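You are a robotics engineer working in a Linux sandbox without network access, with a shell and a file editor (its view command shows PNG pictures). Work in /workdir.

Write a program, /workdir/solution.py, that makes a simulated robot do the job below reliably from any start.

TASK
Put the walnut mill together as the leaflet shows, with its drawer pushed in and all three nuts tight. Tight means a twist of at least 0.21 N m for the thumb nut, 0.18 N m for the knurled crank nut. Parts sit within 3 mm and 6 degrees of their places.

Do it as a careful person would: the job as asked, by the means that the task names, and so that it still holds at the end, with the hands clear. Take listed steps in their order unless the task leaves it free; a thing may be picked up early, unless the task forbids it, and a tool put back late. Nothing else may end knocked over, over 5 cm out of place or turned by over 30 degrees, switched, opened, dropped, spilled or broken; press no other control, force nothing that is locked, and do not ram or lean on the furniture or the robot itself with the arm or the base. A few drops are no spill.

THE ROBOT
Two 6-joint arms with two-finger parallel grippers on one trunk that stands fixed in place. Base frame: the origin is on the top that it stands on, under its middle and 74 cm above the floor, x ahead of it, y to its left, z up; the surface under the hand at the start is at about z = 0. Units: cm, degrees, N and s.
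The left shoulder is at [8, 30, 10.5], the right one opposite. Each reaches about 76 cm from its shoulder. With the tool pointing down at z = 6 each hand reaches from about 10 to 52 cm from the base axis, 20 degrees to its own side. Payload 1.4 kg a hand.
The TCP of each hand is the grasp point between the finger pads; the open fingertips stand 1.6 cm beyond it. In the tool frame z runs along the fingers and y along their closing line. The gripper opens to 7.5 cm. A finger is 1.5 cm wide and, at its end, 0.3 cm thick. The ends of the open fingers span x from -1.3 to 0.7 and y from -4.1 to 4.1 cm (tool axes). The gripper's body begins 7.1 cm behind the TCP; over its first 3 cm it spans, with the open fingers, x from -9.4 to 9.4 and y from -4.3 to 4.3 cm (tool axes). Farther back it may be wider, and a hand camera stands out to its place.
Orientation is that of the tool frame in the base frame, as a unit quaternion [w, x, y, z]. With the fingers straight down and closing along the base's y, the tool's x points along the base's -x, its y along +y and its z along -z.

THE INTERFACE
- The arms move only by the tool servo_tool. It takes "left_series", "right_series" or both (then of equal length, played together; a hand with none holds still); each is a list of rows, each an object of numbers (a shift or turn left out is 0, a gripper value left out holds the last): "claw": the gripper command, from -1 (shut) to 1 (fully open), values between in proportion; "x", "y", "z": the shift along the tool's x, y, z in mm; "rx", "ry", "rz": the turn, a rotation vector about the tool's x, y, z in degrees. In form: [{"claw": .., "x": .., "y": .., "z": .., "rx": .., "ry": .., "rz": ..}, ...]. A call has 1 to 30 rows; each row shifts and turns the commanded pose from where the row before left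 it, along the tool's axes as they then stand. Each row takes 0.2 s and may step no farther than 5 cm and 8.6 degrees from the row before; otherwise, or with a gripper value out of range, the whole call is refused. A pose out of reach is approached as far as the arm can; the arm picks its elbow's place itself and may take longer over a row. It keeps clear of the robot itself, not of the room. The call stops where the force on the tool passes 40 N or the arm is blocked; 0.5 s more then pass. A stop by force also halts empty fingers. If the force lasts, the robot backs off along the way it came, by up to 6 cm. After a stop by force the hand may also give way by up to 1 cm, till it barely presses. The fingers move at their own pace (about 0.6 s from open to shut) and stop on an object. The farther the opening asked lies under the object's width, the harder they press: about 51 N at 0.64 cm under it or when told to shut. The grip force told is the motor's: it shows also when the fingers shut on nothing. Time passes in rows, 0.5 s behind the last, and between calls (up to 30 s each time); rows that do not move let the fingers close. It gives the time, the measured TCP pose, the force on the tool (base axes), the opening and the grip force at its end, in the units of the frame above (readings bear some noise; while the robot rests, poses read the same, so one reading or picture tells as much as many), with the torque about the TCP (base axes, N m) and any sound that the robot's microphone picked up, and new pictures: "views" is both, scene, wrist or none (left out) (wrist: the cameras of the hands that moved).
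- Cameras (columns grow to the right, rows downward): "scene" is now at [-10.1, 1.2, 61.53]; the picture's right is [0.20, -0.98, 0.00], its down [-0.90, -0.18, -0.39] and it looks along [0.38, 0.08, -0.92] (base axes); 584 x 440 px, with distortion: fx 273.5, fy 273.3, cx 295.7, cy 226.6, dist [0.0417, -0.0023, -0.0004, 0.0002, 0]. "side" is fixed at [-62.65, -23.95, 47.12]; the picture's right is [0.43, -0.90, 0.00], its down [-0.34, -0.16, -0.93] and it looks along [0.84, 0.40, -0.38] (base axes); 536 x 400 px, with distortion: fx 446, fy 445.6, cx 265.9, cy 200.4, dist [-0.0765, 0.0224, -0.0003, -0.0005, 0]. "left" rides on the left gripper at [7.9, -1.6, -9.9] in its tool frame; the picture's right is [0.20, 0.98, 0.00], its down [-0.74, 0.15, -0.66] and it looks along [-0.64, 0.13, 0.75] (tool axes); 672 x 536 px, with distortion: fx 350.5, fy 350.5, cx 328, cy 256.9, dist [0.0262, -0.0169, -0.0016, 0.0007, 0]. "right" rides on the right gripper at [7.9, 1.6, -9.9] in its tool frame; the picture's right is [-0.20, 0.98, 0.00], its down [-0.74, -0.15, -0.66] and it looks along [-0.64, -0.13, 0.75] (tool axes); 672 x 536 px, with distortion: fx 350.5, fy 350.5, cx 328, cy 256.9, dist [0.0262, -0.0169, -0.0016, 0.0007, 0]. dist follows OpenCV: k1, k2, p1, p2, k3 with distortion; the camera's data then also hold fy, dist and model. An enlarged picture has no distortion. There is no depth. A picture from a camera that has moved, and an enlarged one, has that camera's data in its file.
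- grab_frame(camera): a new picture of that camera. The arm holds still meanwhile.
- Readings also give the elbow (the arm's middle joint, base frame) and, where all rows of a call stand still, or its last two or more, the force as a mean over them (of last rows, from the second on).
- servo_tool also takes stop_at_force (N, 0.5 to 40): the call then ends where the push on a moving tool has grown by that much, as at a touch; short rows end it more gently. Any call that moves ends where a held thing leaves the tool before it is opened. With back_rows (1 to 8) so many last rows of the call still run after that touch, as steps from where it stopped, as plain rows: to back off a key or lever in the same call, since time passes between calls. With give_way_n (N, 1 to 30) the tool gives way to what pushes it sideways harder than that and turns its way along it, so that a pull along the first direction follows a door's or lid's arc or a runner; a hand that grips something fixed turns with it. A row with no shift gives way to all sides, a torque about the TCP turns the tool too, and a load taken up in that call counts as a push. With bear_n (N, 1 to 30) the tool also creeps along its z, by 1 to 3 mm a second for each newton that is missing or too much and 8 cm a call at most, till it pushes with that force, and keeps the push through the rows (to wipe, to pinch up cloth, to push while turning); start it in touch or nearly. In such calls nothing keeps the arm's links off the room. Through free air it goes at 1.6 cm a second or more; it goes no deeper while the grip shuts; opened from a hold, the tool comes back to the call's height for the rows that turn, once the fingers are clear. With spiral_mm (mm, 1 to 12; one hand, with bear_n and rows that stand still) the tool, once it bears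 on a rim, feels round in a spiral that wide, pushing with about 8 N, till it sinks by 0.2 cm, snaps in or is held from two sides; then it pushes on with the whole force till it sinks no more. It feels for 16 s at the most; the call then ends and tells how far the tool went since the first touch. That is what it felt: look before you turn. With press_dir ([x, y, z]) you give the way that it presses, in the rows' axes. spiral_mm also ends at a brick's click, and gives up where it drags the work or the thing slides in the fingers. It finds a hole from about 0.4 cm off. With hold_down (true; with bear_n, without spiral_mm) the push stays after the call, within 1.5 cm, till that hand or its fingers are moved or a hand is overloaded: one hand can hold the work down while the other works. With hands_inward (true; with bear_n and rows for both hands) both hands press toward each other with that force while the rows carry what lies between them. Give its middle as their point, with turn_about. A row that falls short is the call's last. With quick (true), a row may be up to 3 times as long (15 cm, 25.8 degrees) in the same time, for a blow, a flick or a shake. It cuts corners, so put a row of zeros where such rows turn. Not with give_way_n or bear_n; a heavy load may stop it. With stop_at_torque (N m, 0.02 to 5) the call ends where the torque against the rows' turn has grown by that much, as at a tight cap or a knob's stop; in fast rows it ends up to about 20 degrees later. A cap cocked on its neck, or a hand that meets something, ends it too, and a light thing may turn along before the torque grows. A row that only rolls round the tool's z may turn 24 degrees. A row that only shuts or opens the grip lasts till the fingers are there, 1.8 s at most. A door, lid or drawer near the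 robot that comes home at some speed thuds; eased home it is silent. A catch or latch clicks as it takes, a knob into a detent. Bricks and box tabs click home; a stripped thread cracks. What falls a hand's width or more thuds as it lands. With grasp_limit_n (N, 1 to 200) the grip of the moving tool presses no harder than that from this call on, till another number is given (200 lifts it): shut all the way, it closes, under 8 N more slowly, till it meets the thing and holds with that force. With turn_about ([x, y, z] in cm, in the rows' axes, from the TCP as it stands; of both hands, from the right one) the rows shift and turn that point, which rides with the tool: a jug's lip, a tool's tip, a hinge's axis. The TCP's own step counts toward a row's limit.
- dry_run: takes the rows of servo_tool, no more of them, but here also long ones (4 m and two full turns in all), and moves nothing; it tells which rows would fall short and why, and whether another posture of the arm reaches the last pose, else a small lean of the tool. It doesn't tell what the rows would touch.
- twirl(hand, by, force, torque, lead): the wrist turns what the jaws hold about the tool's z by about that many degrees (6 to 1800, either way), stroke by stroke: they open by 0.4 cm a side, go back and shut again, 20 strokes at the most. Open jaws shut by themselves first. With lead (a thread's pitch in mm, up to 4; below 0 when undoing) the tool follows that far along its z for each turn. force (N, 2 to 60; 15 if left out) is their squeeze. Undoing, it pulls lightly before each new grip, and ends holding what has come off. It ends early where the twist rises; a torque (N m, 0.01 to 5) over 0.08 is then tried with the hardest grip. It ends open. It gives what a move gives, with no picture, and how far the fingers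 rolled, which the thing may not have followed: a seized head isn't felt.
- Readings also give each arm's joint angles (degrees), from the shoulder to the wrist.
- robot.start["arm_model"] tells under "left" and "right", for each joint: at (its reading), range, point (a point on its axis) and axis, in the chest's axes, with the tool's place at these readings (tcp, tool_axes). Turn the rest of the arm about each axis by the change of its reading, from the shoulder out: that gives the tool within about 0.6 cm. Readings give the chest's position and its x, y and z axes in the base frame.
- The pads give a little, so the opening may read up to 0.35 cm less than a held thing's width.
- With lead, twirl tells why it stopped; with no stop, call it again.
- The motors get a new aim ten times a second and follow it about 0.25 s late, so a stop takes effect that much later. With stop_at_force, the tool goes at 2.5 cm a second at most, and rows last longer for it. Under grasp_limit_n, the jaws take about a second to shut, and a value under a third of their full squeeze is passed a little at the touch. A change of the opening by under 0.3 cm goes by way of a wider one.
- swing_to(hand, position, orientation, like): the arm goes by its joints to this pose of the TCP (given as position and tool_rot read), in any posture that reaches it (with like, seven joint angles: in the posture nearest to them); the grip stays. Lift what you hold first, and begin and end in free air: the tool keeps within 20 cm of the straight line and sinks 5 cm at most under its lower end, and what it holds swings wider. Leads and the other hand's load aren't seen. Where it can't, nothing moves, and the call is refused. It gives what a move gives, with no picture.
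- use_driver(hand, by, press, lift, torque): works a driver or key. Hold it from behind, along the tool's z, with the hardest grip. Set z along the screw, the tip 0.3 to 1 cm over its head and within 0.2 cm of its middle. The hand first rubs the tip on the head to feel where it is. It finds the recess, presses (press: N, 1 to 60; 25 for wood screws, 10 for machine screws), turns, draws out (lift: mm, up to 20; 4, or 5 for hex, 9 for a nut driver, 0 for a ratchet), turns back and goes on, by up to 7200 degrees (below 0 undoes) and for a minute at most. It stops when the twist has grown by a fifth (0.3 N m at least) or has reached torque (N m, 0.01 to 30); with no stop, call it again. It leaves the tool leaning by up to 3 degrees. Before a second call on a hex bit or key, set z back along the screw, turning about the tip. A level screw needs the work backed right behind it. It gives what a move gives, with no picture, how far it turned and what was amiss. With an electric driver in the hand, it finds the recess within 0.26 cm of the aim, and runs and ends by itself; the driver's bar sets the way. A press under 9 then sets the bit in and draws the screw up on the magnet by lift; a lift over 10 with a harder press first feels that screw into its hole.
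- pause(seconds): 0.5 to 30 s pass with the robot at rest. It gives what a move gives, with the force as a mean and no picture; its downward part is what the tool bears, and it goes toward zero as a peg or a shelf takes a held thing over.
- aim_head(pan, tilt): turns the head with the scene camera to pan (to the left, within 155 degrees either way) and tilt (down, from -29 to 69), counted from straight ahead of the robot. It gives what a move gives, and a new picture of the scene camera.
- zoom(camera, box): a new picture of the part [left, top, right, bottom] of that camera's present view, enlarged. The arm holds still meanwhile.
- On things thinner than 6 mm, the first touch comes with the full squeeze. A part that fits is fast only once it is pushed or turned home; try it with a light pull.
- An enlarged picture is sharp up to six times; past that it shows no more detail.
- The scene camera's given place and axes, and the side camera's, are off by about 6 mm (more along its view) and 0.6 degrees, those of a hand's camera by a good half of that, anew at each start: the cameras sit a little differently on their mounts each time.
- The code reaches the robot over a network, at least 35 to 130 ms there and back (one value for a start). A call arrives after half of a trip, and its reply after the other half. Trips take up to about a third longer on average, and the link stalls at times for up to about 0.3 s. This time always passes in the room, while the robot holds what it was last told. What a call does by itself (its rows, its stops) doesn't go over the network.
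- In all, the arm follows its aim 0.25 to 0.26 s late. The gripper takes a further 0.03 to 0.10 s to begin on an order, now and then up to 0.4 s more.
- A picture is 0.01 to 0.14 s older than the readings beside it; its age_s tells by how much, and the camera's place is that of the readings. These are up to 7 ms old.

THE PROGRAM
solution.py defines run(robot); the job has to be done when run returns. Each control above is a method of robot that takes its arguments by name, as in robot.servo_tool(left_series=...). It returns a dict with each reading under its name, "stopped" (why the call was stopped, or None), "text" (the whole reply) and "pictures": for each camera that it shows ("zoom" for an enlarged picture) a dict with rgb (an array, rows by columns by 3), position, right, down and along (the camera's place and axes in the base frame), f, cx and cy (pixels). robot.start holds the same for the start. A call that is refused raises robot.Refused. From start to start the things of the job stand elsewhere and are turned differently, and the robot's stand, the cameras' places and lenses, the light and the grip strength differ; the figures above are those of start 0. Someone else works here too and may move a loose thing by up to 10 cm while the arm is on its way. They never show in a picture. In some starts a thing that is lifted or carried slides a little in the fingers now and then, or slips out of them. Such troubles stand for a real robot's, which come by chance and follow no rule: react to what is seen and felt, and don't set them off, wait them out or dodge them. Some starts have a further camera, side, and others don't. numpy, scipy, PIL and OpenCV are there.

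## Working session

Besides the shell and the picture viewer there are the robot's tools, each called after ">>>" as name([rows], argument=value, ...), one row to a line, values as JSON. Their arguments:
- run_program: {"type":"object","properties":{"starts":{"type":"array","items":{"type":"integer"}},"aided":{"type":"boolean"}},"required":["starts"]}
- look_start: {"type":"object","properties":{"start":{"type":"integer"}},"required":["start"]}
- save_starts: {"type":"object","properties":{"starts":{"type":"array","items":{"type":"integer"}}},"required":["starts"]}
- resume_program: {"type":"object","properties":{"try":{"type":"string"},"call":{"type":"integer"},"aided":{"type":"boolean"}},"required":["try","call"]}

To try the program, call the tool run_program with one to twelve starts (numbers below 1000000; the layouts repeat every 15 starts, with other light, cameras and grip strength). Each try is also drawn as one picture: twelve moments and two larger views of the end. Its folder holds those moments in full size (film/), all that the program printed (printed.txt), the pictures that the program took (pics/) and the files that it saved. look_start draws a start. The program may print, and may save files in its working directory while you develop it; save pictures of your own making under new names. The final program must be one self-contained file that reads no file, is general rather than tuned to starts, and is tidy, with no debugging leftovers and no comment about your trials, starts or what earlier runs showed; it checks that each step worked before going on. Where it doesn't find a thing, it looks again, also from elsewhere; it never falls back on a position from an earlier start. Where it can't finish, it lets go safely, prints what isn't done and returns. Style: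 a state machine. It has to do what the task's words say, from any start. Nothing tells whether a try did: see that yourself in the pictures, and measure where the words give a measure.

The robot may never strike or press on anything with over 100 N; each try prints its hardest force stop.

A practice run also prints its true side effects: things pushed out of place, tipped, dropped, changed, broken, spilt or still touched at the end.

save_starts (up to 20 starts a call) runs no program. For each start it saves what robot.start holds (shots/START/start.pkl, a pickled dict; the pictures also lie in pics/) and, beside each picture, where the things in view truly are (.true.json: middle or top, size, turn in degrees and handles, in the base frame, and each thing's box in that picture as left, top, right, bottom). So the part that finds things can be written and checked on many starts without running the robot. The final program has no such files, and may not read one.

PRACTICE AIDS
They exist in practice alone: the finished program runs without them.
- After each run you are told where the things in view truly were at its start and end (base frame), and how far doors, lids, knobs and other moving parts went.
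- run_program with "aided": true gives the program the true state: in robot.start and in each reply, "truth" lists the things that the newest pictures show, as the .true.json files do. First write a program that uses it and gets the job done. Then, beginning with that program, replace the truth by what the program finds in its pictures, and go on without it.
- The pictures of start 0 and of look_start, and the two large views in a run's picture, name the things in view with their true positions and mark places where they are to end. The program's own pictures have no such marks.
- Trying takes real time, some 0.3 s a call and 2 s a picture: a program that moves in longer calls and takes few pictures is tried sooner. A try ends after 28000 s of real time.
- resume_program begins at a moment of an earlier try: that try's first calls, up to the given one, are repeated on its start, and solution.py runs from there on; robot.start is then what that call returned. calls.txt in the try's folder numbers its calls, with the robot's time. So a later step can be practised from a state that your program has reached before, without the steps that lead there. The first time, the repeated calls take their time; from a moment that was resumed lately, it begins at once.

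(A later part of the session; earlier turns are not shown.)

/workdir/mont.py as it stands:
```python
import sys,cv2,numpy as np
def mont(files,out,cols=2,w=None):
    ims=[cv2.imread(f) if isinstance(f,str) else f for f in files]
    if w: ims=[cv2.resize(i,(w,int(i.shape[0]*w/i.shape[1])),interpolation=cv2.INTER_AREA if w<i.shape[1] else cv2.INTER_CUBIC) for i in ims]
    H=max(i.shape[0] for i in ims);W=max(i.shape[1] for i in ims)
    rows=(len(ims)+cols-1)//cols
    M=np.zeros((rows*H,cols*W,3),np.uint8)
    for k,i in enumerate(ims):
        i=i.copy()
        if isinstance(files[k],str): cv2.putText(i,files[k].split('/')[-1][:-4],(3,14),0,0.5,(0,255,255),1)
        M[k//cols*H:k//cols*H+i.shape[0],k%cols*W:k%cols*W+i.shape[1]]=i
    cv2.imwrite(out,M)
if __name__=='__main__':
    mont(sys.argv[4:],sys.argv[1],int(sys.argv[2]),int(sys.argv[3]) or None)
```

```bash
cd /workdir && cat src/s80_job.py
```

```text
# ----------------------------------------------------------------------------
# The job, as a state machine. Each state returns the next one.
# ----------------------------------------------------------------------------

SETBACKS_PER_STEP = 8
TWIST_MARGIN = 1.7


class Job(Worker):
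    def __init__(self, robot):
        super().__init__(robot)
        self.done = self.setbacks = 0
        self.carry = self.seat = self.fitted = None

    @property
    def step(self):
        return STEPS[self.done]

    def enter(self, state):
        try:
            return state()
        except (Setback, self.robot.Refused) as trouble:
            print(f"{state.__name__}: {trouble}")
            self.setbacks += 1
            if self.setbacks > SETBACKS_PER_STEP + 3:
                return self.report
            return self.recover

    def work(self, state):
        while state:
            state = self.enter(state)

    def prepare(self):
        for arm in self.arms.values():
            self.calibrate(arm)
        self.turn_head(0, 60)
        return self.survey

    def choose(self):
        """Decides what the present step needs next."""
        if self.done == len(STEPS):
            return self.withdraw
        step = self.step
        if self.fitted:
            return self.screw if step.twist else self.slide if step.short else self.advance
        if step.name == "crank":
            self.find_square()
        loose = [part for part in self.loose_parts if part.kind.name == step.name]
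        demand(loose, f"no {step.name} is to be seen")
        plans = [plan for part in loose for plan in self.plans_for(part)]
        self.carry = min(plans, key=lambda plan: plan.cost) if plans else self.plan_clearing(loose[0])
        demand(self.carry, f"no hand can bring the {step.name} to its place")
        self.seat = Frame(self.table).put(self.part(step.holder) if self.carry.final else self.table, self.carry.goal)
        return self.fetch

    @property
    def loose_parts(self):
        return [part for part in self.parts if part.found and part.parent is self.table and part.kind.pinches]

    def find_square(self):
        spindle = self.part("spindle")
        square = apply(spindle.world, spindle.kind.marks[0].middle)
        arm = min(self.arms.values(), key=lambda arm: norm(arm.pad - square))
        if norm(arm.pad - square) > 15:
            self.watch(arm, square, 3.0)
        demand(self.see(arm, spindle, point=square, radius=3.0), "the spindle's square does not show")

    def lift_of(self, part):
        """The moves that bring a part clear of where it lies."""
        on_mill = part.middle[2] > 8
        return [shift(z=z) for z in np.linspace(0, max(self.step.hover, 5), 4)] if on_mill else LIFT

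    def plans_for(self, part):
        plans = [plan_carry(self.room, part, seat, moves, self.lift_of(part))
                 for seat, moves in self.step.ways_in(self.mill.world, self.part(self.step.holder).world)]
        return list(filter(None, plans))

    def plan_clearing(self, part):
        """A carry that takes away the nearest loose part that is in the way."""
        points = np.array([part.middle, apply(self.mill.world, self.step.seat[:3, 3] + self.step.way * self.step.hover)])
        others = sorted(set(self.loose_parts) - {part}, key=lambda other: other.distance(points).min())
        plans = []
        for other in others:
            other.found = False
            plans = self.plans_for(part)
            if plans:
                break
        for hidden in others:
            hidden.found = True
        if not plans:
            return None
        hands = apply(np.array([part.world, plans[0].goal]) @ plans[0].grip, [PAD, (8, 0, -10)]).reshape(-1, 3)
        return plan_carry(self.room, other, None, None, keep_clear=np.vstack([points, hands]))

    def fetch(self):
        carry = self.carry
        arm, part = carry.arm, carry.part
        lift = self.lift_of(part)
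        self.park(self.partner(arm))
        self.reach(arm, part, carry.grip, carry.opening)
        self.grasp(arm, part, carry.width)
        arm.move(lift[-1] @ arm.hand.world)
        demand(self.see(arm, part, wide=False), f"the {part.kind.name} is not in the hand")
        self.aim_at([self.seat.world])
        return self.insert if carry.final else self.set_down

    def aim_at(self, goals):
        demand(self.carry.renew(self.room, goals), f"the {self.carry.part.kind.name} sits badly in the hand")
        self.seat.put(self.seat.parent, self.carry.goal)

    def set_down(self):
        carry = self.carry
        arm, part = carry.arm, carry.part
        self.travel(arm, carry.tool_for(LIFT[-1] @ self.seat.world))
        for height in (1.5, 0.2):
            demand(self.see(arm, part), f"the {part.kind.name} is not in the hand")
            arm.move(carry.tool_for(moved(self.seat.world, UP * height)))
        arm.press(carry.tool_for(moved(self.seat.world, UP * -0.3)))
        self.let_go(arm, carry.release)
        self.doubt(part.put(self.table, self.seat.world), 0.3, 3)
        demand(self.see(arm, part), f"the {part.kind.name} did not stay where it was put")
        return self.choose if carry.planned else self.recover

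    def before_seat(self, distance, guide):
        """The pose on the way to the seat, on the axis of the guiding part."""
        place = self.step.offset(self.mill.world, distance) @ self.seat.world
        if guide is not self.mill:
            axis = guide.world[:3, 2]
            place[:3, 3] = guide.place + axis * (place[2, 3] - guide.place[2]) / axis[2]
        return place

    def insert(self):
        carry, step = self.carry, self.step
        arm, part = carry.arm, carry.part
        holder, guide = self.part(step.holder), self.part(step.gates[0][2])

        def distance():
            return (part.place - self.seat.place) @ self.mill.world[:3, :3] @ step.way

        def look(wide):
            demand(self.see(arm, self.mill, holder, part, also=[guide], radius=step.mouth, wide=wide),
                   f"the {step.name} or the mill is not where it was")

        self.travel(arm, carry.tool_for(step.approach(self.mill.world) @ self.seat.world))
        self.watch(self.partner(arm), (part.middle + apply(self.seat.world, part.shape.middle)) / 2, step.mouth,
                   unlike=part.middle - arm.camera.place)
        look(True)
        self.aim_at([self.seat.world])
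        for start, play, name in step.gates:
            guide = self.part(name)
            if distance() > start - 0.3:
                self.pass_gate(carry, lambda: self.before_seat(start, guide), self.mill.world[:3, :3] @ step.way, play, look)
        for depth in (0.6, 1.4):
            end = carry.tool_for(self.before_seat(step.short, guide))
            arm.press(end, moved(end, -depth * UP))
            if distance() < step.short + 0.2:
                break
        if step.name == "crank":
            self.swing_crank()
        self.let_go(arm, carry.release, self.mill)
        self.doubt(part, 0.15, 1.5)
        if not (self.see(arm, part) and step.holds(inverse(self.seat.world) @ part.world, step.short + 0.3 + step.short / 2)):
            part.put(self.table)
            raise Setback(f"the {step.name} does not sit right")
        self.fitted = part
        return self.choose

    def swing_crank(self):
        """Turns the crank, still in the hand, to point as the leaflet shows."""
        crank, spindle = self.carry.part, self.part("spindle")
        first, tool = crank.world, self.carry.tool_for(moved(self.seat.world, -0.3 * UP))
        self.carry.arm.press(*[swing @ tool for swing in swings(self.seat.world, self.mill.world, 24)])
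        spindle.put(self.mill, spindle.world @ rot_z(yaw_of(inverse(first) @ crank.world)))
        self.doubt(spindle, 0.05, 0.5)

    def slide(self):
        """Pushes the drawer home."""
        drawer = self.fitted
        for _ in range(4):
            left = drawer.within(self.seat)[:3, 3] @ self.step.way
            if left < 0.12:
                return self.advance
            way = -self.mill.world[:3, :3] @ self.step.way
            cost, arm, touch = plan_push(self.room, drawer, apply(drawer.world, DRAWER_KNOB), way, left)
            demand(np.isfinite(cost), "no hand reaches the drawer's knob")
            self.park(self.partner(arm))
            self.reach(arm, drawer, inverse(drawer.world) @ moved(touch, -0.6 * way), 0.0)
            start = arm.hand.world
            arm.press(moved(start, (left + 1.6) * way), step=0.3)
            arm.press(moved(arm.hand.world, -0.8 * way))
            self.let_go(arm, 3.0)
            drawer.put(self.mill, self.seat.world).loosen((0.1, 0.15 * left, 0.05), (0.3, 0.3, 1.0))
            demand(self.see(arm, self.mill, drawer, point=apply(drawer.world, (0, -4, 2))), "the drawer does not show")
        raise Setback("the drawer does not go home")

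    def screw(self):
        nut, step = self.fitted, self.step
        if step.holder == "base":
            strokes = min((Strokes(self.room, arm, nut, self.seat.place) for arm in self.arms.values()),
                          key=lambda plan: plan.cost)
            demand(np.isfinite(strokes.cost), f"no hand can turn the {step.name}")
            self.park(self.partner(strokes.arm))
        else:
            strokes = self.hold_crank(nut)
        arm = strokes.arm
        self.reach(arm, nut, inverse(nut.world) @ strokes.tool(nut.place, strokes.entry), strokes.opening)
        tight = self.turn_nut(strokes, nut, self.seat.place, TWIST_MARGIN * step.twist)
        arm.relax(strokes.opening)
        arm.move(*strokes.arc(self.seat.place + 0.3 * UP, strokes.azimuth, strokes.entry))
        self.let_go(arm, strokes.opening)
        if step.holder != "base":
            self.let_go(self.partner(arm), 4.6)
        nut.put(self.mill, self.seat.world).loosen((0.05, 0.05, 0.3), 1.0)
        demand(self.see(arm, self.mill, nut), f"the {step.name} does not show")
        demand(tight and step.holds(nut.within(self.seat), 0.25), f"the {step.name} is not tight")
        return self.advance

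    def hold_crank(self, nut):
        """Has one hand keep the crank from turning. Gives the strokes for the other."""
        crank = self.part("crank")
        cost, tool, strokes = plan_counterhold(self.room, crank, nut, self.seat.place)
        demand(np.isfinite(cost), "the hands cannot hold the crank and turn its nut")
        self.park(strokes.arm)
        self.reach(self.partner(strokes.arm), crank, inverse(crank.world) @ tool, 4.6)
        self.partner(strokes.arm).shut(20)
        return strokes

    def advance(self):
        self.done += 1
        self.setbacks, self.fitted = 0, None
        return self.choose

    def recover(self):
        """Frees both hands, then has a new look at everything."""
        for arm in sorted(self.arms.values(), key=lambda arm: arm.held is not None):
            if arm.held:
                return self.unload
            if self.room.clearance(arm, arm.posture[None], arm.width).min() < 2.5:
                self.let_go(arm, min(arm.width + 1.5, FULL_OPENING))
        return self.survey if self.setbacks <= SETBACKS_PER_STEP else self.withdraw

    def unload(self):
        """Takes the held part away from the mill and finds it a spot on the table."""
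        carry, step = self.carry, self.step
        arm, part = carry.arm, carry.part
        arm.relax()
        if not self.see(arm, part):
            part.found = False
            self.let_go(arm, min(arm.width + 2, FULL_OPENING))
            return self.recover
        if carry.final and norm(part.place - self.seat.place) < step.hover:
            way = self.mill.world[:3, :3] @ step.way
            out = moved(arm.hand.world, way * (step.hover - (part.place - self.seat.place) @ way))
            arm.move(out, moved(out, 2 * UP), step=0.4)
        carry.final, carry.planned, carry.moves = False, False, LIFT
        self.seat.put(self.table)
        self.park(self.partner(arm))
        for rests in (part.kind.rests[:1], part.kind.rests):
            for spot in free_spots(self.room, part):
                places = lying_poses(self.room, part, spot, rests)
                if places and carry.renew(self.room, places):
                    self.seat.put(self.table, carry.goal)
                    return self.set_down
        raise Setback(f"there is no spot for the {part.kind.name}")

    def withdraw(self):
        for arm in self.arms.values():
            self.park(arm)
        return self.report

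    def report(self):
        if self.done < len(STEPS):
            print("Not done:", ", ".join(step.name for step in STEPS[self.done:]))
        else:
            print("The mill is put together.")


def run(robot):
    job = Job(robot)
    job.work(job.prepare)
```

```bash
cd /workdir && cat hooks.py dev.py f.sh keep/feas.py tr.sh ed.py; ls keep exp runs | head -120
```

```text
# ---- development hooks ----
import pickle,sys,os,traceback,types,re
exec(open('/workdir/truth.py').read())
np.set_printoptions(precision=2,suppress=True,linewidth=200)
G=globals()
STATIC={**{n:v for n,v in G.items() if isinstance(v,(Shape,Kind))},**{'K'+n:k for n,k in KINDS.items()},**{'F%d'%n:k for n,k in FINGERS.items()},**{'S%d'%n:k for n,k in enumerate(STEPS)}}
class Pk(pickle.Pickler):
    def persistent_id(s,o):
        if isinstance(o,Log): return ('robot',)
        if isinstance(o,type) and G.get(o.__name__) is o and o.__module__==Log.__module__: return ('class',o.__name__)
        if isinstance(o,(Shape,Kind,Step)):
            for n,v in STATIC.items():
                if v is o: return ('static',n)
        if isinstance(o,np.ndarray) and o.size>200000: return ('big',)
def dump(o,f):
    with open(f,'wb') as h: Pk(h).dump(o)
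def undump(f,robot=None):
    class U(pickle.Unpickler):
        def persistent_load(s,p): return robot if p[0]=='robot' else G[p[1]] if p[0]=='class' else STATIC[p[1]] if p[0]=='static' else None
    return U(open(f,'rb')).load()
def _gs(s):
    d={k:v for k,v in s.__dict__.items() if k in('focal','centre','camera','size')}
    if getattr(s,'keep',0): d['png']=cv2.imencode('.png',np.dstack([s.rgb,s.masked]),[cv2.IMWRITE_PNG_COMPRESSION,1])[1].tobytes()
    return d
def _ss(s,d):
    s.__dict__.update(d)
    if 'png' in d: a=cv2.imdecode(np.frombuffer(d['png'],np.uint8),-1); s.rgb=a[...,:3].copy(); s.masked=a[...,3].copy()
    else: s.masked=np.zeros(s.size[::-1],np.uint8)
Picture.__getstate__=_gs; Picture.__setstate__=_ss
class Log:
    n=0; f=None
    def __init__(s,robot): s.r=robot; s.start=robot.start; s.Refused=robot.Refused; s.truth=robot.start.get('truth'); s.L=[]
    def __getattr__(s,n):
        f=getattr(s.r,n)
        def g(**k):
            Log.n+=1; r=f(**k)
            if r.get('truth'): s.truth=r['truth']
            s.L.append((Log.n,n,k,{a:b for a,b in r.items() if a!='pictures'}))
            for l in r.get('text','').split('\n'):
                if not l.startswith(('left_','right_','clock','chest','head','left joints','right joints','taken','stops so far')) and 'of its own' not in l: say('  !!',l[:300])
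            return r
        return g
def say(*a):
    if Log.f: _print(Log.n,*a,file=Log.f,flush=True)
    else: _print(*a)
def wrapm(cls,name,after):
    f=getattr(cls,name)
    def g(s,*a,**k): r=f(s,*a,**k); after(s,r,*a,**k); return r
    setattr(cls,name,g)
def _sent(s,r,aims,*a,**k):
    who='<'.join(f.name for f in traceback.extract_stack()[::-1] if f.name not in('g','_sent','send'))
    o=''
    if s.held and JOB.seat: 
        d=inverse(JOB.seat.world)@s.held.world; o=f'off {s.held.place-JOB.seat.place} rot {JOB.seat.world[:3,:3]@rotvec_of(d)}'
    say(' ','<'.join(who.split('<')[:2]),s.side[0],len(aims),'pad',s.pad,'lag',s.lag,'w',s.width,'F',np.array(s.reply[s.side+'_ft_force']),'Tz',s.reply[s.side+'_torque'][2],o)
def drawfit(P,sights,w=480):
    k=w/P.size[0]; im=cv2.resize((255*(P.rgb[:,:,::-1]/255)**.7).astype(np.uint8),None,fx=k,fy=k,interpolation=cv2.INTER_AREA)
    for s in sights:
        if s.picture is not P: continue
        px=(P.project(apply(s.body.world,s.points))[0]+.5)*k-.5
        for (u,v),m in zip(np.clip(px,-9,9000),s.matched): cv2.circle(im,(int(u*8),int(v*8)),5,(0,255,0) if m else (0,0,255),-1,cv2.LINE_AA,3)
    return cv2.resize(im,(w,int(w*.78)))
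def nameof(b): return b.kind.name if hasattr(b,'kind') else 'f'
def hook_match():
    m=Worker.match; last={}
    wrapm(Fit,'search',lambda s,r,*a: last.update(F=s,n=last.get('n',0)+1)); wrapm(Fit,'accept',lambda s,r,*a: last.update(F=s))
    def g(s,pictures,needed,*a,**k):
        tag=f'{Log.n:04d}'
        if not os.path.exists(f'look/{tag}.pkl'):
            for P in pictures: P.keep=1
            dump((s,pictures,needed,a,k),f'look/{tag}.pkl')
            for P in pictures: P.keep=0
        b=needed[-1]; w0=b.world; l0=b.local.copy(); arm=next((x for x in s.arms.values() if x.camera is pictures[-1].camera),s.arms['left']); h0=arm.pad
        last['n']=0; r=m(s,pictures,needed,*a,**k); F=last['F']
        cv2.imwrite(f'look/{tag}.jpg',np.hstack([drawfit(P,F.sights) for P in pictures]))
        T=[t for t in (s.robot.truth or []) if TN.get(t['name'])==nameof(b)]; o=''
        if T: t=min(T,key=lambda t:norm(t['centre']-b.middle)); o=f"true-est {t['centre']-b.middle} tilt {t['tilt']}/{tilt_of(b.world):.1f}"
        say('  LOOK',r,last['n'],' '.join(f'{nameof(x)[:7]}={F.support(x):.2f}' for x in dict.fromkeys([b]+[q.body for q in F.sights]) if x is b or x is s.mill),'/'.join(f'{F.support(b,P):.1f}' for P in pictures),'dhand',arm.pad-h0,'dlocal',twist_of(inverse(l0)@b.local),o)
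        return r
    Worker.match=g
def truth_survey(s):
    T=json.load(open('/workdir/keep/truths.json')); t0=[t for t in s.robot.start['truth'] if 'base' in t['name']][0]
    T=min(T,key=lambda L:sum(norm(np.subtract(t['centre'],t0['centre']))+abs(t['yaw']-t0['yaw']) for t in L if 'base' in t['name']))
    if s.mill.found:
        for a in s.arms.values(): s.park(a)
        s.scene.whole(); N=[t for t in s.robot.truth if t['name'] in TN and (t['centre'][2]<5 or 'base' in t['name'])]; say('TRUTH',[(t['name'],t['centre'],t['yaw'],t['tilt']) for t in s.robot.truth if t['name'] in TN]); used=[]
        for t in N:
            c=[p for p in s.parts if p.kind.name==TN[t['name']] and p.parent is s.table and p not in used]
            if c: p=min(c,key=lambda p:norm(p.middle-t['centre'])); used.append(p); p.put(s.table,truth_pose(t)).loosen_flat(.15,1); p.found=True
        return s.choose
    for t in T:
        if t['name'] in TN:
            p=next(p for p in s.parts if p.kind.name==TN[t['name']] and not p.found); p.put(s.table,truth_pose(t)).loosen_flat(.15,1); p.found=True
            if p.kind.name=='spindle': p.loosen(.1,1)
    s.room.set_clutter(truth_heights(T)); s.room.rest={'left':vec(20,-35,100,55,0,0),'right':vec(-20,-35,100,55,0,0)}
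    for a in s.arms.values(): s.park(a)
    s.match([s.scene.whole(),s.scene.close_up(s.mill.middle,16)],[s.mill])
    return s.choose
import json
_print=print
def print(*a,**k):
    _print(*a,**k)
    if Log.f and not k: say('PRINT',*a)
def run(robot):
    global JOB
    R=Log(robot); Log.f=open('trace.txt','w'); os.makedirs('look',exist_ok=True); os.makedirs('ck',exist_ok=True); t0=time.time()
    cv2.setNumThreads(1)
    wrapm(Arm,'send',_sent); hook_match()
    if CFG.get('truth'): Job.survey=truth_survey; truth_survey.__name__='survey'
    if CFG.get('resume'):
        f=CFG['resume']; JOB,name=undump(f,R); Log.n=int(re.findall(r'ck/(\d+)',f)[0]); JOB.room.set_clutter(JOB.room.heights)
    else: JOB,name=Job(R),'prepare'; JOB.done=CFG.get('first',0)
    def enter(s,state):
        name=state.__name__; dump((s,name),f'ck/{Log.n:04d}_{name}.pkl'); c=s.carry
        say('STATE',name,STEPS[min(s.done,len(STEPS)-1)].name,f't={time.time()-t0:.0f} cpu={time.process_time():.0f}',f'{c.part.kind.name} {c.arm.side} cost {c.cost:.1f} final {c.final} w {c.width} pad {apply(c.grip,PAD)} q {solve(c.arm.side,c.part.world@c.grip).round()} -> {solve(c.arm.side,c.goal@c.grip).round()}' if name=='fetch' else '')
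        if CFG.get('until') and eval(CFG['until']): raise KeyboardInterrupt
    try:
        if 'experiment' in G: experiment(JOB,R)
        else:
            e=Job.enter; Job.enter=lambda s,state:(enter(s,state),e(s,state))[1]; JOB.work(getattr(JOB,name))
    except KeyboardInterrupt: print('until',JOB.done,round(time.time()-t0))
    except Exception: say(traceback.format_exc()); print(traceback.format_exc()[-400:])
    finally: dump((JOB,'choose'),f'ck/{Log.n:04d}_end.pkl'); pickle.dump(R.L,open('log.pkl','wb'))
import glob,pickle,json,sys
for f in sorted(glob.glob('/workdir/src/s*.py')): exec(compile(open(f).read(),f,'exec'))
from mont import mont
from scipy.spatial import cKDTree
np.set_printoptions(precision=2,suppress=True,linewidth=170)
def load(f):
    p={k:(np.array(v) if isinstance(v,list) else v) for k,v in json.load(open(f+'.json')).items()}; p['rgb']=cv2.imread(f+'.png')[:,:,::-1].copy(); return p
def campose(p):
    u,_,v=np.linalg.svd(np.array([p['right'],p['down'],p['along']]).T); return pose(u@v,p['position'])
def mkpic(p,parent=None,frame=None):
    rgb=p['rgb']
    if 'dist' in p:
        K=np.array([[p['f'],0,p['cx']],[0,p['fy'],p['cy']],[0,0,1]]);K2=K.copy();K2[1,1]=p['f']
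        rgb=cv2.undistort(rgb,K,np.array(p['dist']),None,K2)
    if frame is None:
        frame=Frame(parent).put(parent,campose(p))
    P=Picture(rgb,p['f'],(p['cx'],p['cy']),frame)
    if 'dist' in p: P.masked[:6]=P.masked[-6:]=1; P.masked[:,:6]=P.masked[:,-6:]=1
    return P
def draw(P,sights,k=1.5,txt=''):
    im=cv2.resize((255*(P.rgb[:,:,::-1]/255)**.6).astype(np.uint8),None,fx=k,fy=k,interpolation=cv2.INTER_CUBIC)
    for s in sights:
        if s.picture is not P: continue
        px=(P.project(apply(s.body.world,s.points))[0]+.5)*k-.5
        for (u,v),m in zip(np.clip(px,-9,9000),s.matched): cv2.circle(im,(int(u*8),int(v*8)),8,(0,255,0) if m else (0,0,255),-1,cv2.LINE_AA,3)
    cv2.putText(im,txt,(4,18),0,.6,(0,255,255),1,cv2.LINE_AA)
    return im
def calibrate(make,par,fits,bodies,iters=4,sig=.2,width=1.5,fixed=()):
    names=[n for n in par if n not in fixed]; p0=dict(par)
    for it in range(iters):
        keys={(b.key,) if hasattr(b,'key') else () for b in bodies}; kof=lambda b:(b.key,) if hasattr(b,'key') else ()
        SH={k:make(*k,**par) for k in keys}; ALT={k:[make(*k,**{**par,n:par[n]+.01}) for n in names] for k in keys}
        for b in bodies: b.shape=SH[kof(b)]
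        H=np.eye(len(names))/sig**2; g=-np.array([par[n]-p0[n] for n in names])/sig**2
        for F in fits:
            F.look(); F.refine((2*width,width))
            A=[];y=[];W=[]
            for s in F.sights:
                px,sl,sc=s.linearise(F.loose); s.probe(px,int(4*width)+3); miss=s.match(px,np.hypot(width,.012*sc)); lk=s.likely
                rows=np.einsum("nc,nck->nk",s.normal,sl); J=np.zeros((len(px),len(names)))
                if s.body in bodies:
                    eye=apply(inverse(s.body.world),s.picture.camera.place); sh=SH[kof(s.body)]; alt=ALT[kof(s.body)]
                    def at(shape):
                        P,T,_=shape.edges(eye)
                        d,i=cKDTree(np.c_[P,.3*T]).query(np.c_[s.points,.3*s.tangents],k=4)
                        D=P[i]-s.points[:,None]; Tm=T[i]+s.tangents[:,None]; Tm/=np.linalg.norm(Tm,axis=2,keepdims=True)+1e-9
                        D-=(D*Tm).sum(2,keepdims=True)*Tm
                        D=D[np.arange(len(D)),np.linalg.norm(D,axis=2).argmin(1)]
                        ok=np.linalg.norm(D,axis=1)<.03
                        return ((s.picture.project(apply(s.body.world,s.points+D))[0]-px)*s.normal).sum(1),ok
                    b0,ok0=at(sh)
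                    for k,a in enumerate(alt):
                        b1,ok=at(a); J[:,k]=(b1-b0)/.01*ok*ok0
                A.append(np.c_[J,rows]);y.append(miss);W.append(lk/(lk+.2)/(2*np.hypot(.6,.02*sc))**2)
            if not A: continue
            A=np.vstack(A);y=np.concatenate(y);W=np.concatenate(W);n=len(names)
            N=A.T@(A*W[:,None]);b=A.T@(W*y); N[n:,n:]+=np.eye(len(N)-n); b[n:]-=F.state
            K=N[:n,n:]@np.linalg.inv(N[n:,n:]); H+=N[:n,:n]-K@N[n:,:n]; g+=b[:n]-K@b[n:]
        d=np.linalg.solve(H,g)
        for n,v in zip(names,d): par[n]+=v
    sd=np.sqrt(np.diag(np.linalg.inv(H)))
    print(', '.join(f'{n}={par[n]:.3f}({s*1000:.0f})' for n,s in zip(names,sd)))
    return par
exec(open('/workdir/plot.py').read())

class FakeRobot:
    def __init__(s,start): s.start=start
def draw_balls(im,P,c,r,k=1,col=(0,255,255)):
    px,d=P.project(c)
    for p,dd,rr in zip(px,d,r):
        if dd>rr+1 and abs(p).max()<5000: cv2.circle(im,(int(p[0]*k),int(p[1]*k)),int(k*rr*P.focal/dd),col,1,cv2.LINE_AA)
exec(open('/workdir/truth.py').read())
def truth_of(n):
    n%=15; T=[]
    def add(L):
        for t in L:
            if not any(t['name']==u['name'] and norm(np.subtract(t['centre'],u['centre']))<1 for u in T): T.append(t)
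    for f in glob.glob(f'/workdir/runs/00[39]_start{n}/log.pkl'):
        for _,_,r,_ in pickle.load(open(f,'rb')): add(r.get('truth') or [])
    for g in glob.glob(f'/workdir/shots/{n}/pics/*.true.json'):
        j=json.load(open(g)); add(j if isinstance(j,list) else j.get('things',j))
    return T
exec(compile(open('/workdir/hooks.py').read(),'/workdir/hooks.py','exec'))
TT=json.load(open('/workdir/keep/truths.json'))
def world_of(n):
    s=Job(FakeRobot(pickle.load(open(f'/workdir/shots/{n}/start.pkl','rb'))))
    for t in TT[n]:
        if t['name'] in TN:
            p=next(p for p in s.parts if p.kind.name==TN[t['name']] and not p.found); p.put(s.table,truth_pose(t)); p.found=True
    s.room.set_clutter(truth_heights(TT[n])); s.room.rest={'left':vec(20,-35,100,55,0,0),'right':vec(-20,-35,100,55,0,0)}
    return s
def why(s,p,place,moves,top=6):
    tools,widths,poor=p.kind.grasps; at=((place@p.kind.turns)[:,None]@tools).reshape(-1,4,4); w=np.tile(widths,len(p.kind.turns))
    for a in s.arms.values():
        st=[(m@at,w,0) for m in moves]+[(moved(moves[0]@at,b*way_out(moves[0]@at)),np.minimum(w+1.4,7.5),.2*b) for b in (0,1.5,3.5,6)]
        Q=[solve(a.side,t) for t,_,_ in st]; J=np.array([joint_room(a.side,q) for q in Q]); ok=np.flatnonzero(J.min(0)>-5)
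        if not len(ok): print(a.side,'out of reach',J.min(0).max()); continue
        C=np.array([s.room.clearance(a,q[ok],o[ok],[p])-wn for q,(t,o,wn) in zip(Q,st)]); S=np.array([strain(a.side,q[ok]) for q in Q]).max(0)
        sc=np.minimum(C.min((0,2)),(J.min(0)[ok]-5)/10)
        for k in np.argsort(-sc)[:top]:
            t=at[ok[k]]; print(a.side,'pad',apply(inverse(place)@t,PAD).round(1),'lean %.0f az %.0f'%(angle_between(t[:3,2],-UP),bearing(t[:3,1])-90),'q',Q[0][ok[k]].round(),'jr %.0f@%d'%(J[:,ok[k]].min(),J[:,ok[k]].argmin()),'strain %.1f'%S[k],'clear',C[:,k,:3].min(0),C[:,k,:3].argmin(0))
export OMP_NUM_THREADS=1 OPENBLAS_NUM_THREADS=1; python3 keep/feas.py 0 1 2 3 4 5 6 7 > /tmp/a 2>&1 & python3 keep/feas.py 8 9 10 11 12 13 14 > /tmp/b 2>&1; wait; cat /tmp/a /tmp/b
exec(open('/workdir/dev.py').read())
def feas(s):
    out=[]; room=s.room
    for s.done,step in enumerate(STEPS):
        c=[p for p in s.loose_parts if p.kind.name==step.name]
        if not c: out.append(step.name[:7]+':?'); continue
        p=c[0]; o=step.name[:7]+':'; seat=s.part(step.holder).world@step.seat
        if step.name=='spindle': seat=seat@rot_z(40)
        if step.name=='crank': seat=seat@rot_z(-40)
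        for it in range(4):
            c=min(s.plans_for(p),key=lambda c:c.cost,default=None)
            if c is None:
                c=s.plan_clearing(p)
                if c: o+='(%s)'%c.part.kind.name[:7]
            if c is None:
                o+='NONE(%s)'%('seat' if any(np.isfinite(Holds(room,a,p.kind.grasps,p.world@p.kind.turns,LIFT,[p]).cost.min()) for a in s.arms.values()) else 'pick'); break
            tool=c.goal@c.grip; o+=f"{c.arm.side[0].upper()}{c.cost:.0f}"+(f"@{angle_between(tool[:3,2],-UP):.0f}" if c.final else '>')
            if c.final: break
            c.part.put(s.table,c.goal)
        p.put(s.mill,seat)
        if step.name=='drawer':
            way=s.mill.world[:3,1]; c,a,_=plan_push(room,p,apply(p.world,DRAWER_KNOB)-6.5*way,way,6.5); o+=f'/{a.side[0]}{c:.0f}'
        if step.twist:
            if step.holder=='base': k=min((Strokes(room,a,p,p.place) for a in s.arms.values()),key=lambda k:k.cost); c=k.cost
            else: c,_,k=plan_counterhold(room,s.part('crank'),p,p.place)
            o+=f'/{k.arm.side[0]}{c:.0f}@{k.lean}x{k.first-k.last:.0f}' if np.isfinite(c) else '/NONE'
        out.append(o)
    return ' '.join(out)
if __name__=='__main__':
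  for n in map(int,sys.argv[1:]):
    t0=time.time(); o=feas(world_of(n)); print(n,f'{time.time()-t0:.0f}s',o,flush=True)
#!/bin/bash
# tr.sh run start pattern [from] [to]
awk -v a=${4:-0} -v b=${5:-99999} '($1+0>=a && $1+0<=b)' /workdir/runs/$(printf %03d $((10#$1)))_start$2/trace.txt | grep -E "${3:-.}" | sed -E 's/ +/ /g; s/\[ /[/g; s/ \]/]/g; s/([ [-])0\./\1./g' | cut -c1-${W:-200}
def sub(f,*pairs):
    f='/workdir/'+f; s=open(f).read()
    for a,b in zip(pairs[::2],pairs[1::2]):
        assert s.count(a)==1,(f,s.count(a),a[:80])
        s=s.replace(a,b)
    open(f,'w').write(s)
def between(f,a,b,new):
    """replace from a up to (not including) b; b None = end"""
    f='/workdir/'+f; s=open(f).read(); assert s.count(a)==1,(f,s.count(a),a)
    i=s.index(a); j=len(s) if b is None else s.index(b,i+1)
    open(f,'w').write(s[:i]+new+s[j:])
exp:
e1.py
e2.py
e3.py
e4.py
e5.py
e6.py
logw.py
mv.py
x1.py
x2.py

keep:
armerr.pkl
c1.py
c2.py
c3.py
c4.py
c5.py
c6.py
feas.py
plans.py
truths.json

runs:
002_start11
003_start11
004_start11
005_start11
006_start11
006_start26
006_start41
007_start11
007_start26
008_start0
009_start0
009_start1
009_start10
009_start13
009_start14
009_start2
009_start3
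009_start4
009_start5
009_start6
009_start7
009_start8
010_start11
010_start26
011_start11
011_start26
011_start41
011_start56
012_start3
012_start7
013_start14
013_start6
014_start11
014_start3
014_start7
014_start8
015_start3
016_start3
017_start0
017_start11
017_start3
017_start7
```

```bash
cd /workdir && cat truth.py keep/plans.py ortho.py; cat exp/x1.py; python3 keep/plans.py; ls runs/017_start7 runs/009_start0; du -sh runs; df -h /workdir | tail -1
```

```text
TN={"spindle block":"block",'walnut mill base':'base','nut drawer':'drawer','burr ring':'burr ring','burr spindle':'spindle','mill hopper':'hopper','bridge bar':'bridge','brass bushing':'bushing','mill crank':'crank','thumb nut':'thumb nut','knurled crank nut':'crank nut'}
def truth_pose(t):
    k=TN[t['name']]; T=flat_pose(*t['centre'][:2],t['yaw'])
    if k=='base': return T@shift(y=2.55)
    if k=='crank': return T@shift(-4.1)
    if k=='spindle': return shift(*t['centre'])@rot_z(t['yaw']+SPY)@rot_y(t['tilt'])@shift(z=-7.45)
    return T
SPY=-90
def truth_heights(T):
    H=np.zeros(GRID_CELLS[:2]); G=np.stack([*np.indices(GRID_CELLS[:2]),np.zeros(GRID_CELLS[:2])],-1)+GRID_LOW
    for t in T:
        if t['name'] in TN: continue
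        L=apply(inverse(flat_pose(*t['centre'][:2],t['yaw'])),G); s=np.array(t['size'])/2
        m=(abs(L[...,0])<s[0]+.5)&(abs(L[...,1])<s[1]+.5); h=np.full(m.shape,t['centre'][2]+s[2]+.5)
        if t['name']=='leaflet': h=np.minimum(h,(L[...,1]+s[1]+1.5)*2.5)
        H=np.maximum(H,m*h)
    return H
exec(open('/workdir/dev.py').read())
TT=json.load(open('keep/truths.json'))
def planview(T,txt='',k=3.2):
    im=np.full((int(105*k),int(130*k),3),255,np.uint8)
    P=lambda p:np.stack([(65-p[...,1])*k,(85-p[...,0])*k],-1).astype(np.int32)
    for t in T:
        if t['name'] in TN:
            K=KINDS[TN[t['name']]]; W=truth_pose(t)
            for s in K.shape.solids: cv2.polylines(im,[cv2.convexHull(P(apply(W@s.at,s.corners)))],1,(0,0,200) if K.name=='base' else (0,140,0) if K.name=='block' else (200,0,0),1,cv2.LINE_AA)
        else:
            a,b,_=np.array(t['size'])/2; c=apply(flat_pose(*t['centre'][:2],t['yaw']),[(a,b,0),(-a,b,0),(-a,-b,0),(a,-b,0)])
            cv2.polylines(im,[P(c)],1,(90,90,90),1,cv2.LINE_AA); cv2.putText(im,t['name'][:7],tuple(map(int,P(np.array(t['centre']))-(15,0))),0,.35,(0,0,0))
    for r in (*ROOT.values(),vec(0,0,0)): cv2.circle(im,tuple(map(int,P(r))),int(5*k),(0,0,0),1)
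    b=[t for t in T if 'base' in t['name']][0]; W=truth_pose(b)
    cv2.putText(im,f"{txt} {W[0,3]:.0f},{W[1,3]:.0f} front {bearing(-W[:3,1]):.0f}",(3,14),0,.5,(0,0,0)); im[-1]=im[:,-1]=0
    return im
mont([planview(T,str(n)) for n,T in enumerate(TT)],'/tmp/m.png',4)
exec(open('src/s10_geom.py').read())
import pickle
from mont import mont
def prj(p,X):
    d=np.asarray(X,float)-p['position']
    x=d@p['right']/(d@p['along']);y=d@p['down']/(d@p['along'])
    if 'dist' in p:
        k=p['dist'];r2=x*x+y*y;s=1+k[0]*r2+k[1]*r2*r2
        x,y=x*s+2*k[2]*x*y+k[3]*(r2+2*x*x),y*s+k[2]*(r2+2*y*y)+2*k[3]*x*y
    return np.stack([p['f']*x+p['cx'],p.get('fy',p['f'])*y+p['cy']],-1)
def plane(p,O,U,V,ur,vr,k=60,gam=.6):
    u=np.arange(ur[0],ur[1],1/k);v=np.arange(vr[1],vr[0],-1/k)
    X=O+u[None,:,None]*U+v[:,None,None]*V
    m=prj(p,X).astype(np.float32)
    im=cv2.remap((255*(p['rgb'][:,:,::-1]/255)**gam).astype(np.uint8),m[...,0],m[...,1],cv2.INTER_CUBIC)
    for a in range(int(ur[0]),int(ur[1])+1):
        for b in range(int(vr[0]),int(vr[1])+1):
            cv2.circle(im,(int((a-ur[0])*k),int((vr[1]-b)*k)),1,(0,0,255),-1)
        cv2.putText(im,str(a),(int((a-ur[0])*k)-4,12),0,.4,(0,255,255))
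    for b in range(int(vr[0]),int(vr[1])+1): cv2.putText(im,str(b),(0,int((vr[1]-b)*k)+4),0,.4,(0,255,255))
    return im
import json
def load(f):
    p={k:(np.array(v) if isinstance(v,list) else v) for k,v in json.load(open(f+'.json')).items()}; p['rgb']=cv2.imread(f+'.png')[:,:,::-1].copy(); return p
def experiment(s,R):
    s.prepare(); truth_survey(s)
    mill=s.mill; t0=[t for t in R.start['truth'] if 'base' in t['name']][0]
    goal=flat_pose(*(mill.place[:2]+(vec(-6,-8) if mill.place[0]>30 else vec(6,-9))),yaw_of(mill.world)+(-40 if mill.place[0]>30 else 40))
    path=[moved(blend(mill.world,goal,f),UP*z) for f,z in ((0,0),(0,3),(.5,3),(1,3),(1,0))]
    best=None
    for order in (POSTS,POSTS[::-1]):
        opts=[]
        for arm,x in zip(s.arms.values(),order):
            grips=np.array([tool_pose((x,0,z),az,lean)@shift(*-PAD) for z in (15,16.5) for az in range(0,360,10) for lean in range(35,91,10) if heading(az)[0]*x<-1.5])
            st=[(p@grips,3.5,0.) for p in path]+[(moved(p@grips,6*way_out(p@grips)),3.5,1.) for p in path[:1]]
            c=s.room.cost(arm,st[1:-1],0,[mill])+s.room.cost(arm,[st[0],st[-1]]); opts.append((c.min(),grips[c.argmin()]))
        if best is None or opts[0][0]+opts[1][0]<best[0][0]+best[1][0]: best=opts
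    say('costs',[b[0] for b in best]); G_={a:b[1] for a,b in zip(s.arms.values(),best)}
    for arm,g in G_.items(): s.reach(arm,mill,g,3.5); say(arm.posture)
    def both(place,n):
        play({a:[blend(a.aim,a.hand.reading_for(place@g),(k+1)/n) for k in range(n)] for a,g in G_.items()})
        for a in G_: say(a.side,'pad',a.pad,'lag',a.lag,'rot',gap(a.aim,a.hand.reading)[1],a.width,a.reply[a.side+'_ft_force']); a.aim=a.hand.reading
    def tr():
        s.scene.close_up(mill.middle,22); say([t for t in R.truth if 'base' in t['name']])
    play({a:[a.aim]*2 for a in G_},[0.]); tr()
    for k in range(4): both(moved(mill.world,UP*1.5),6); tr()
    for f in (.25,.5,.75,1): both(moved(blend(mill.world,goal,f),UP*1.5),5); tr()
    for k in range(3): both(moved(goal,UP*-.5),6); tr()
    mill.put(s.table,goal)
    play({a:[a.aim] for a in G_},[3.5]); tr()
    for a in G_: s.let_go(a,None,3.5)
    tr(); say('goal',goal[:3,3],yaw_of(goal))
runs/009_start0:
calls.txt
film
film.png
log.pkl
pics
printed.txt
shots.pkl
solution.py

runs/017_start7:
calls.txt
ck
film
film.png
log.pkl
look
pics
printed.txt
solution.py
trace.txt
2.4G	runs
/dev/vda        252G  3.8G   78G   5% /
```

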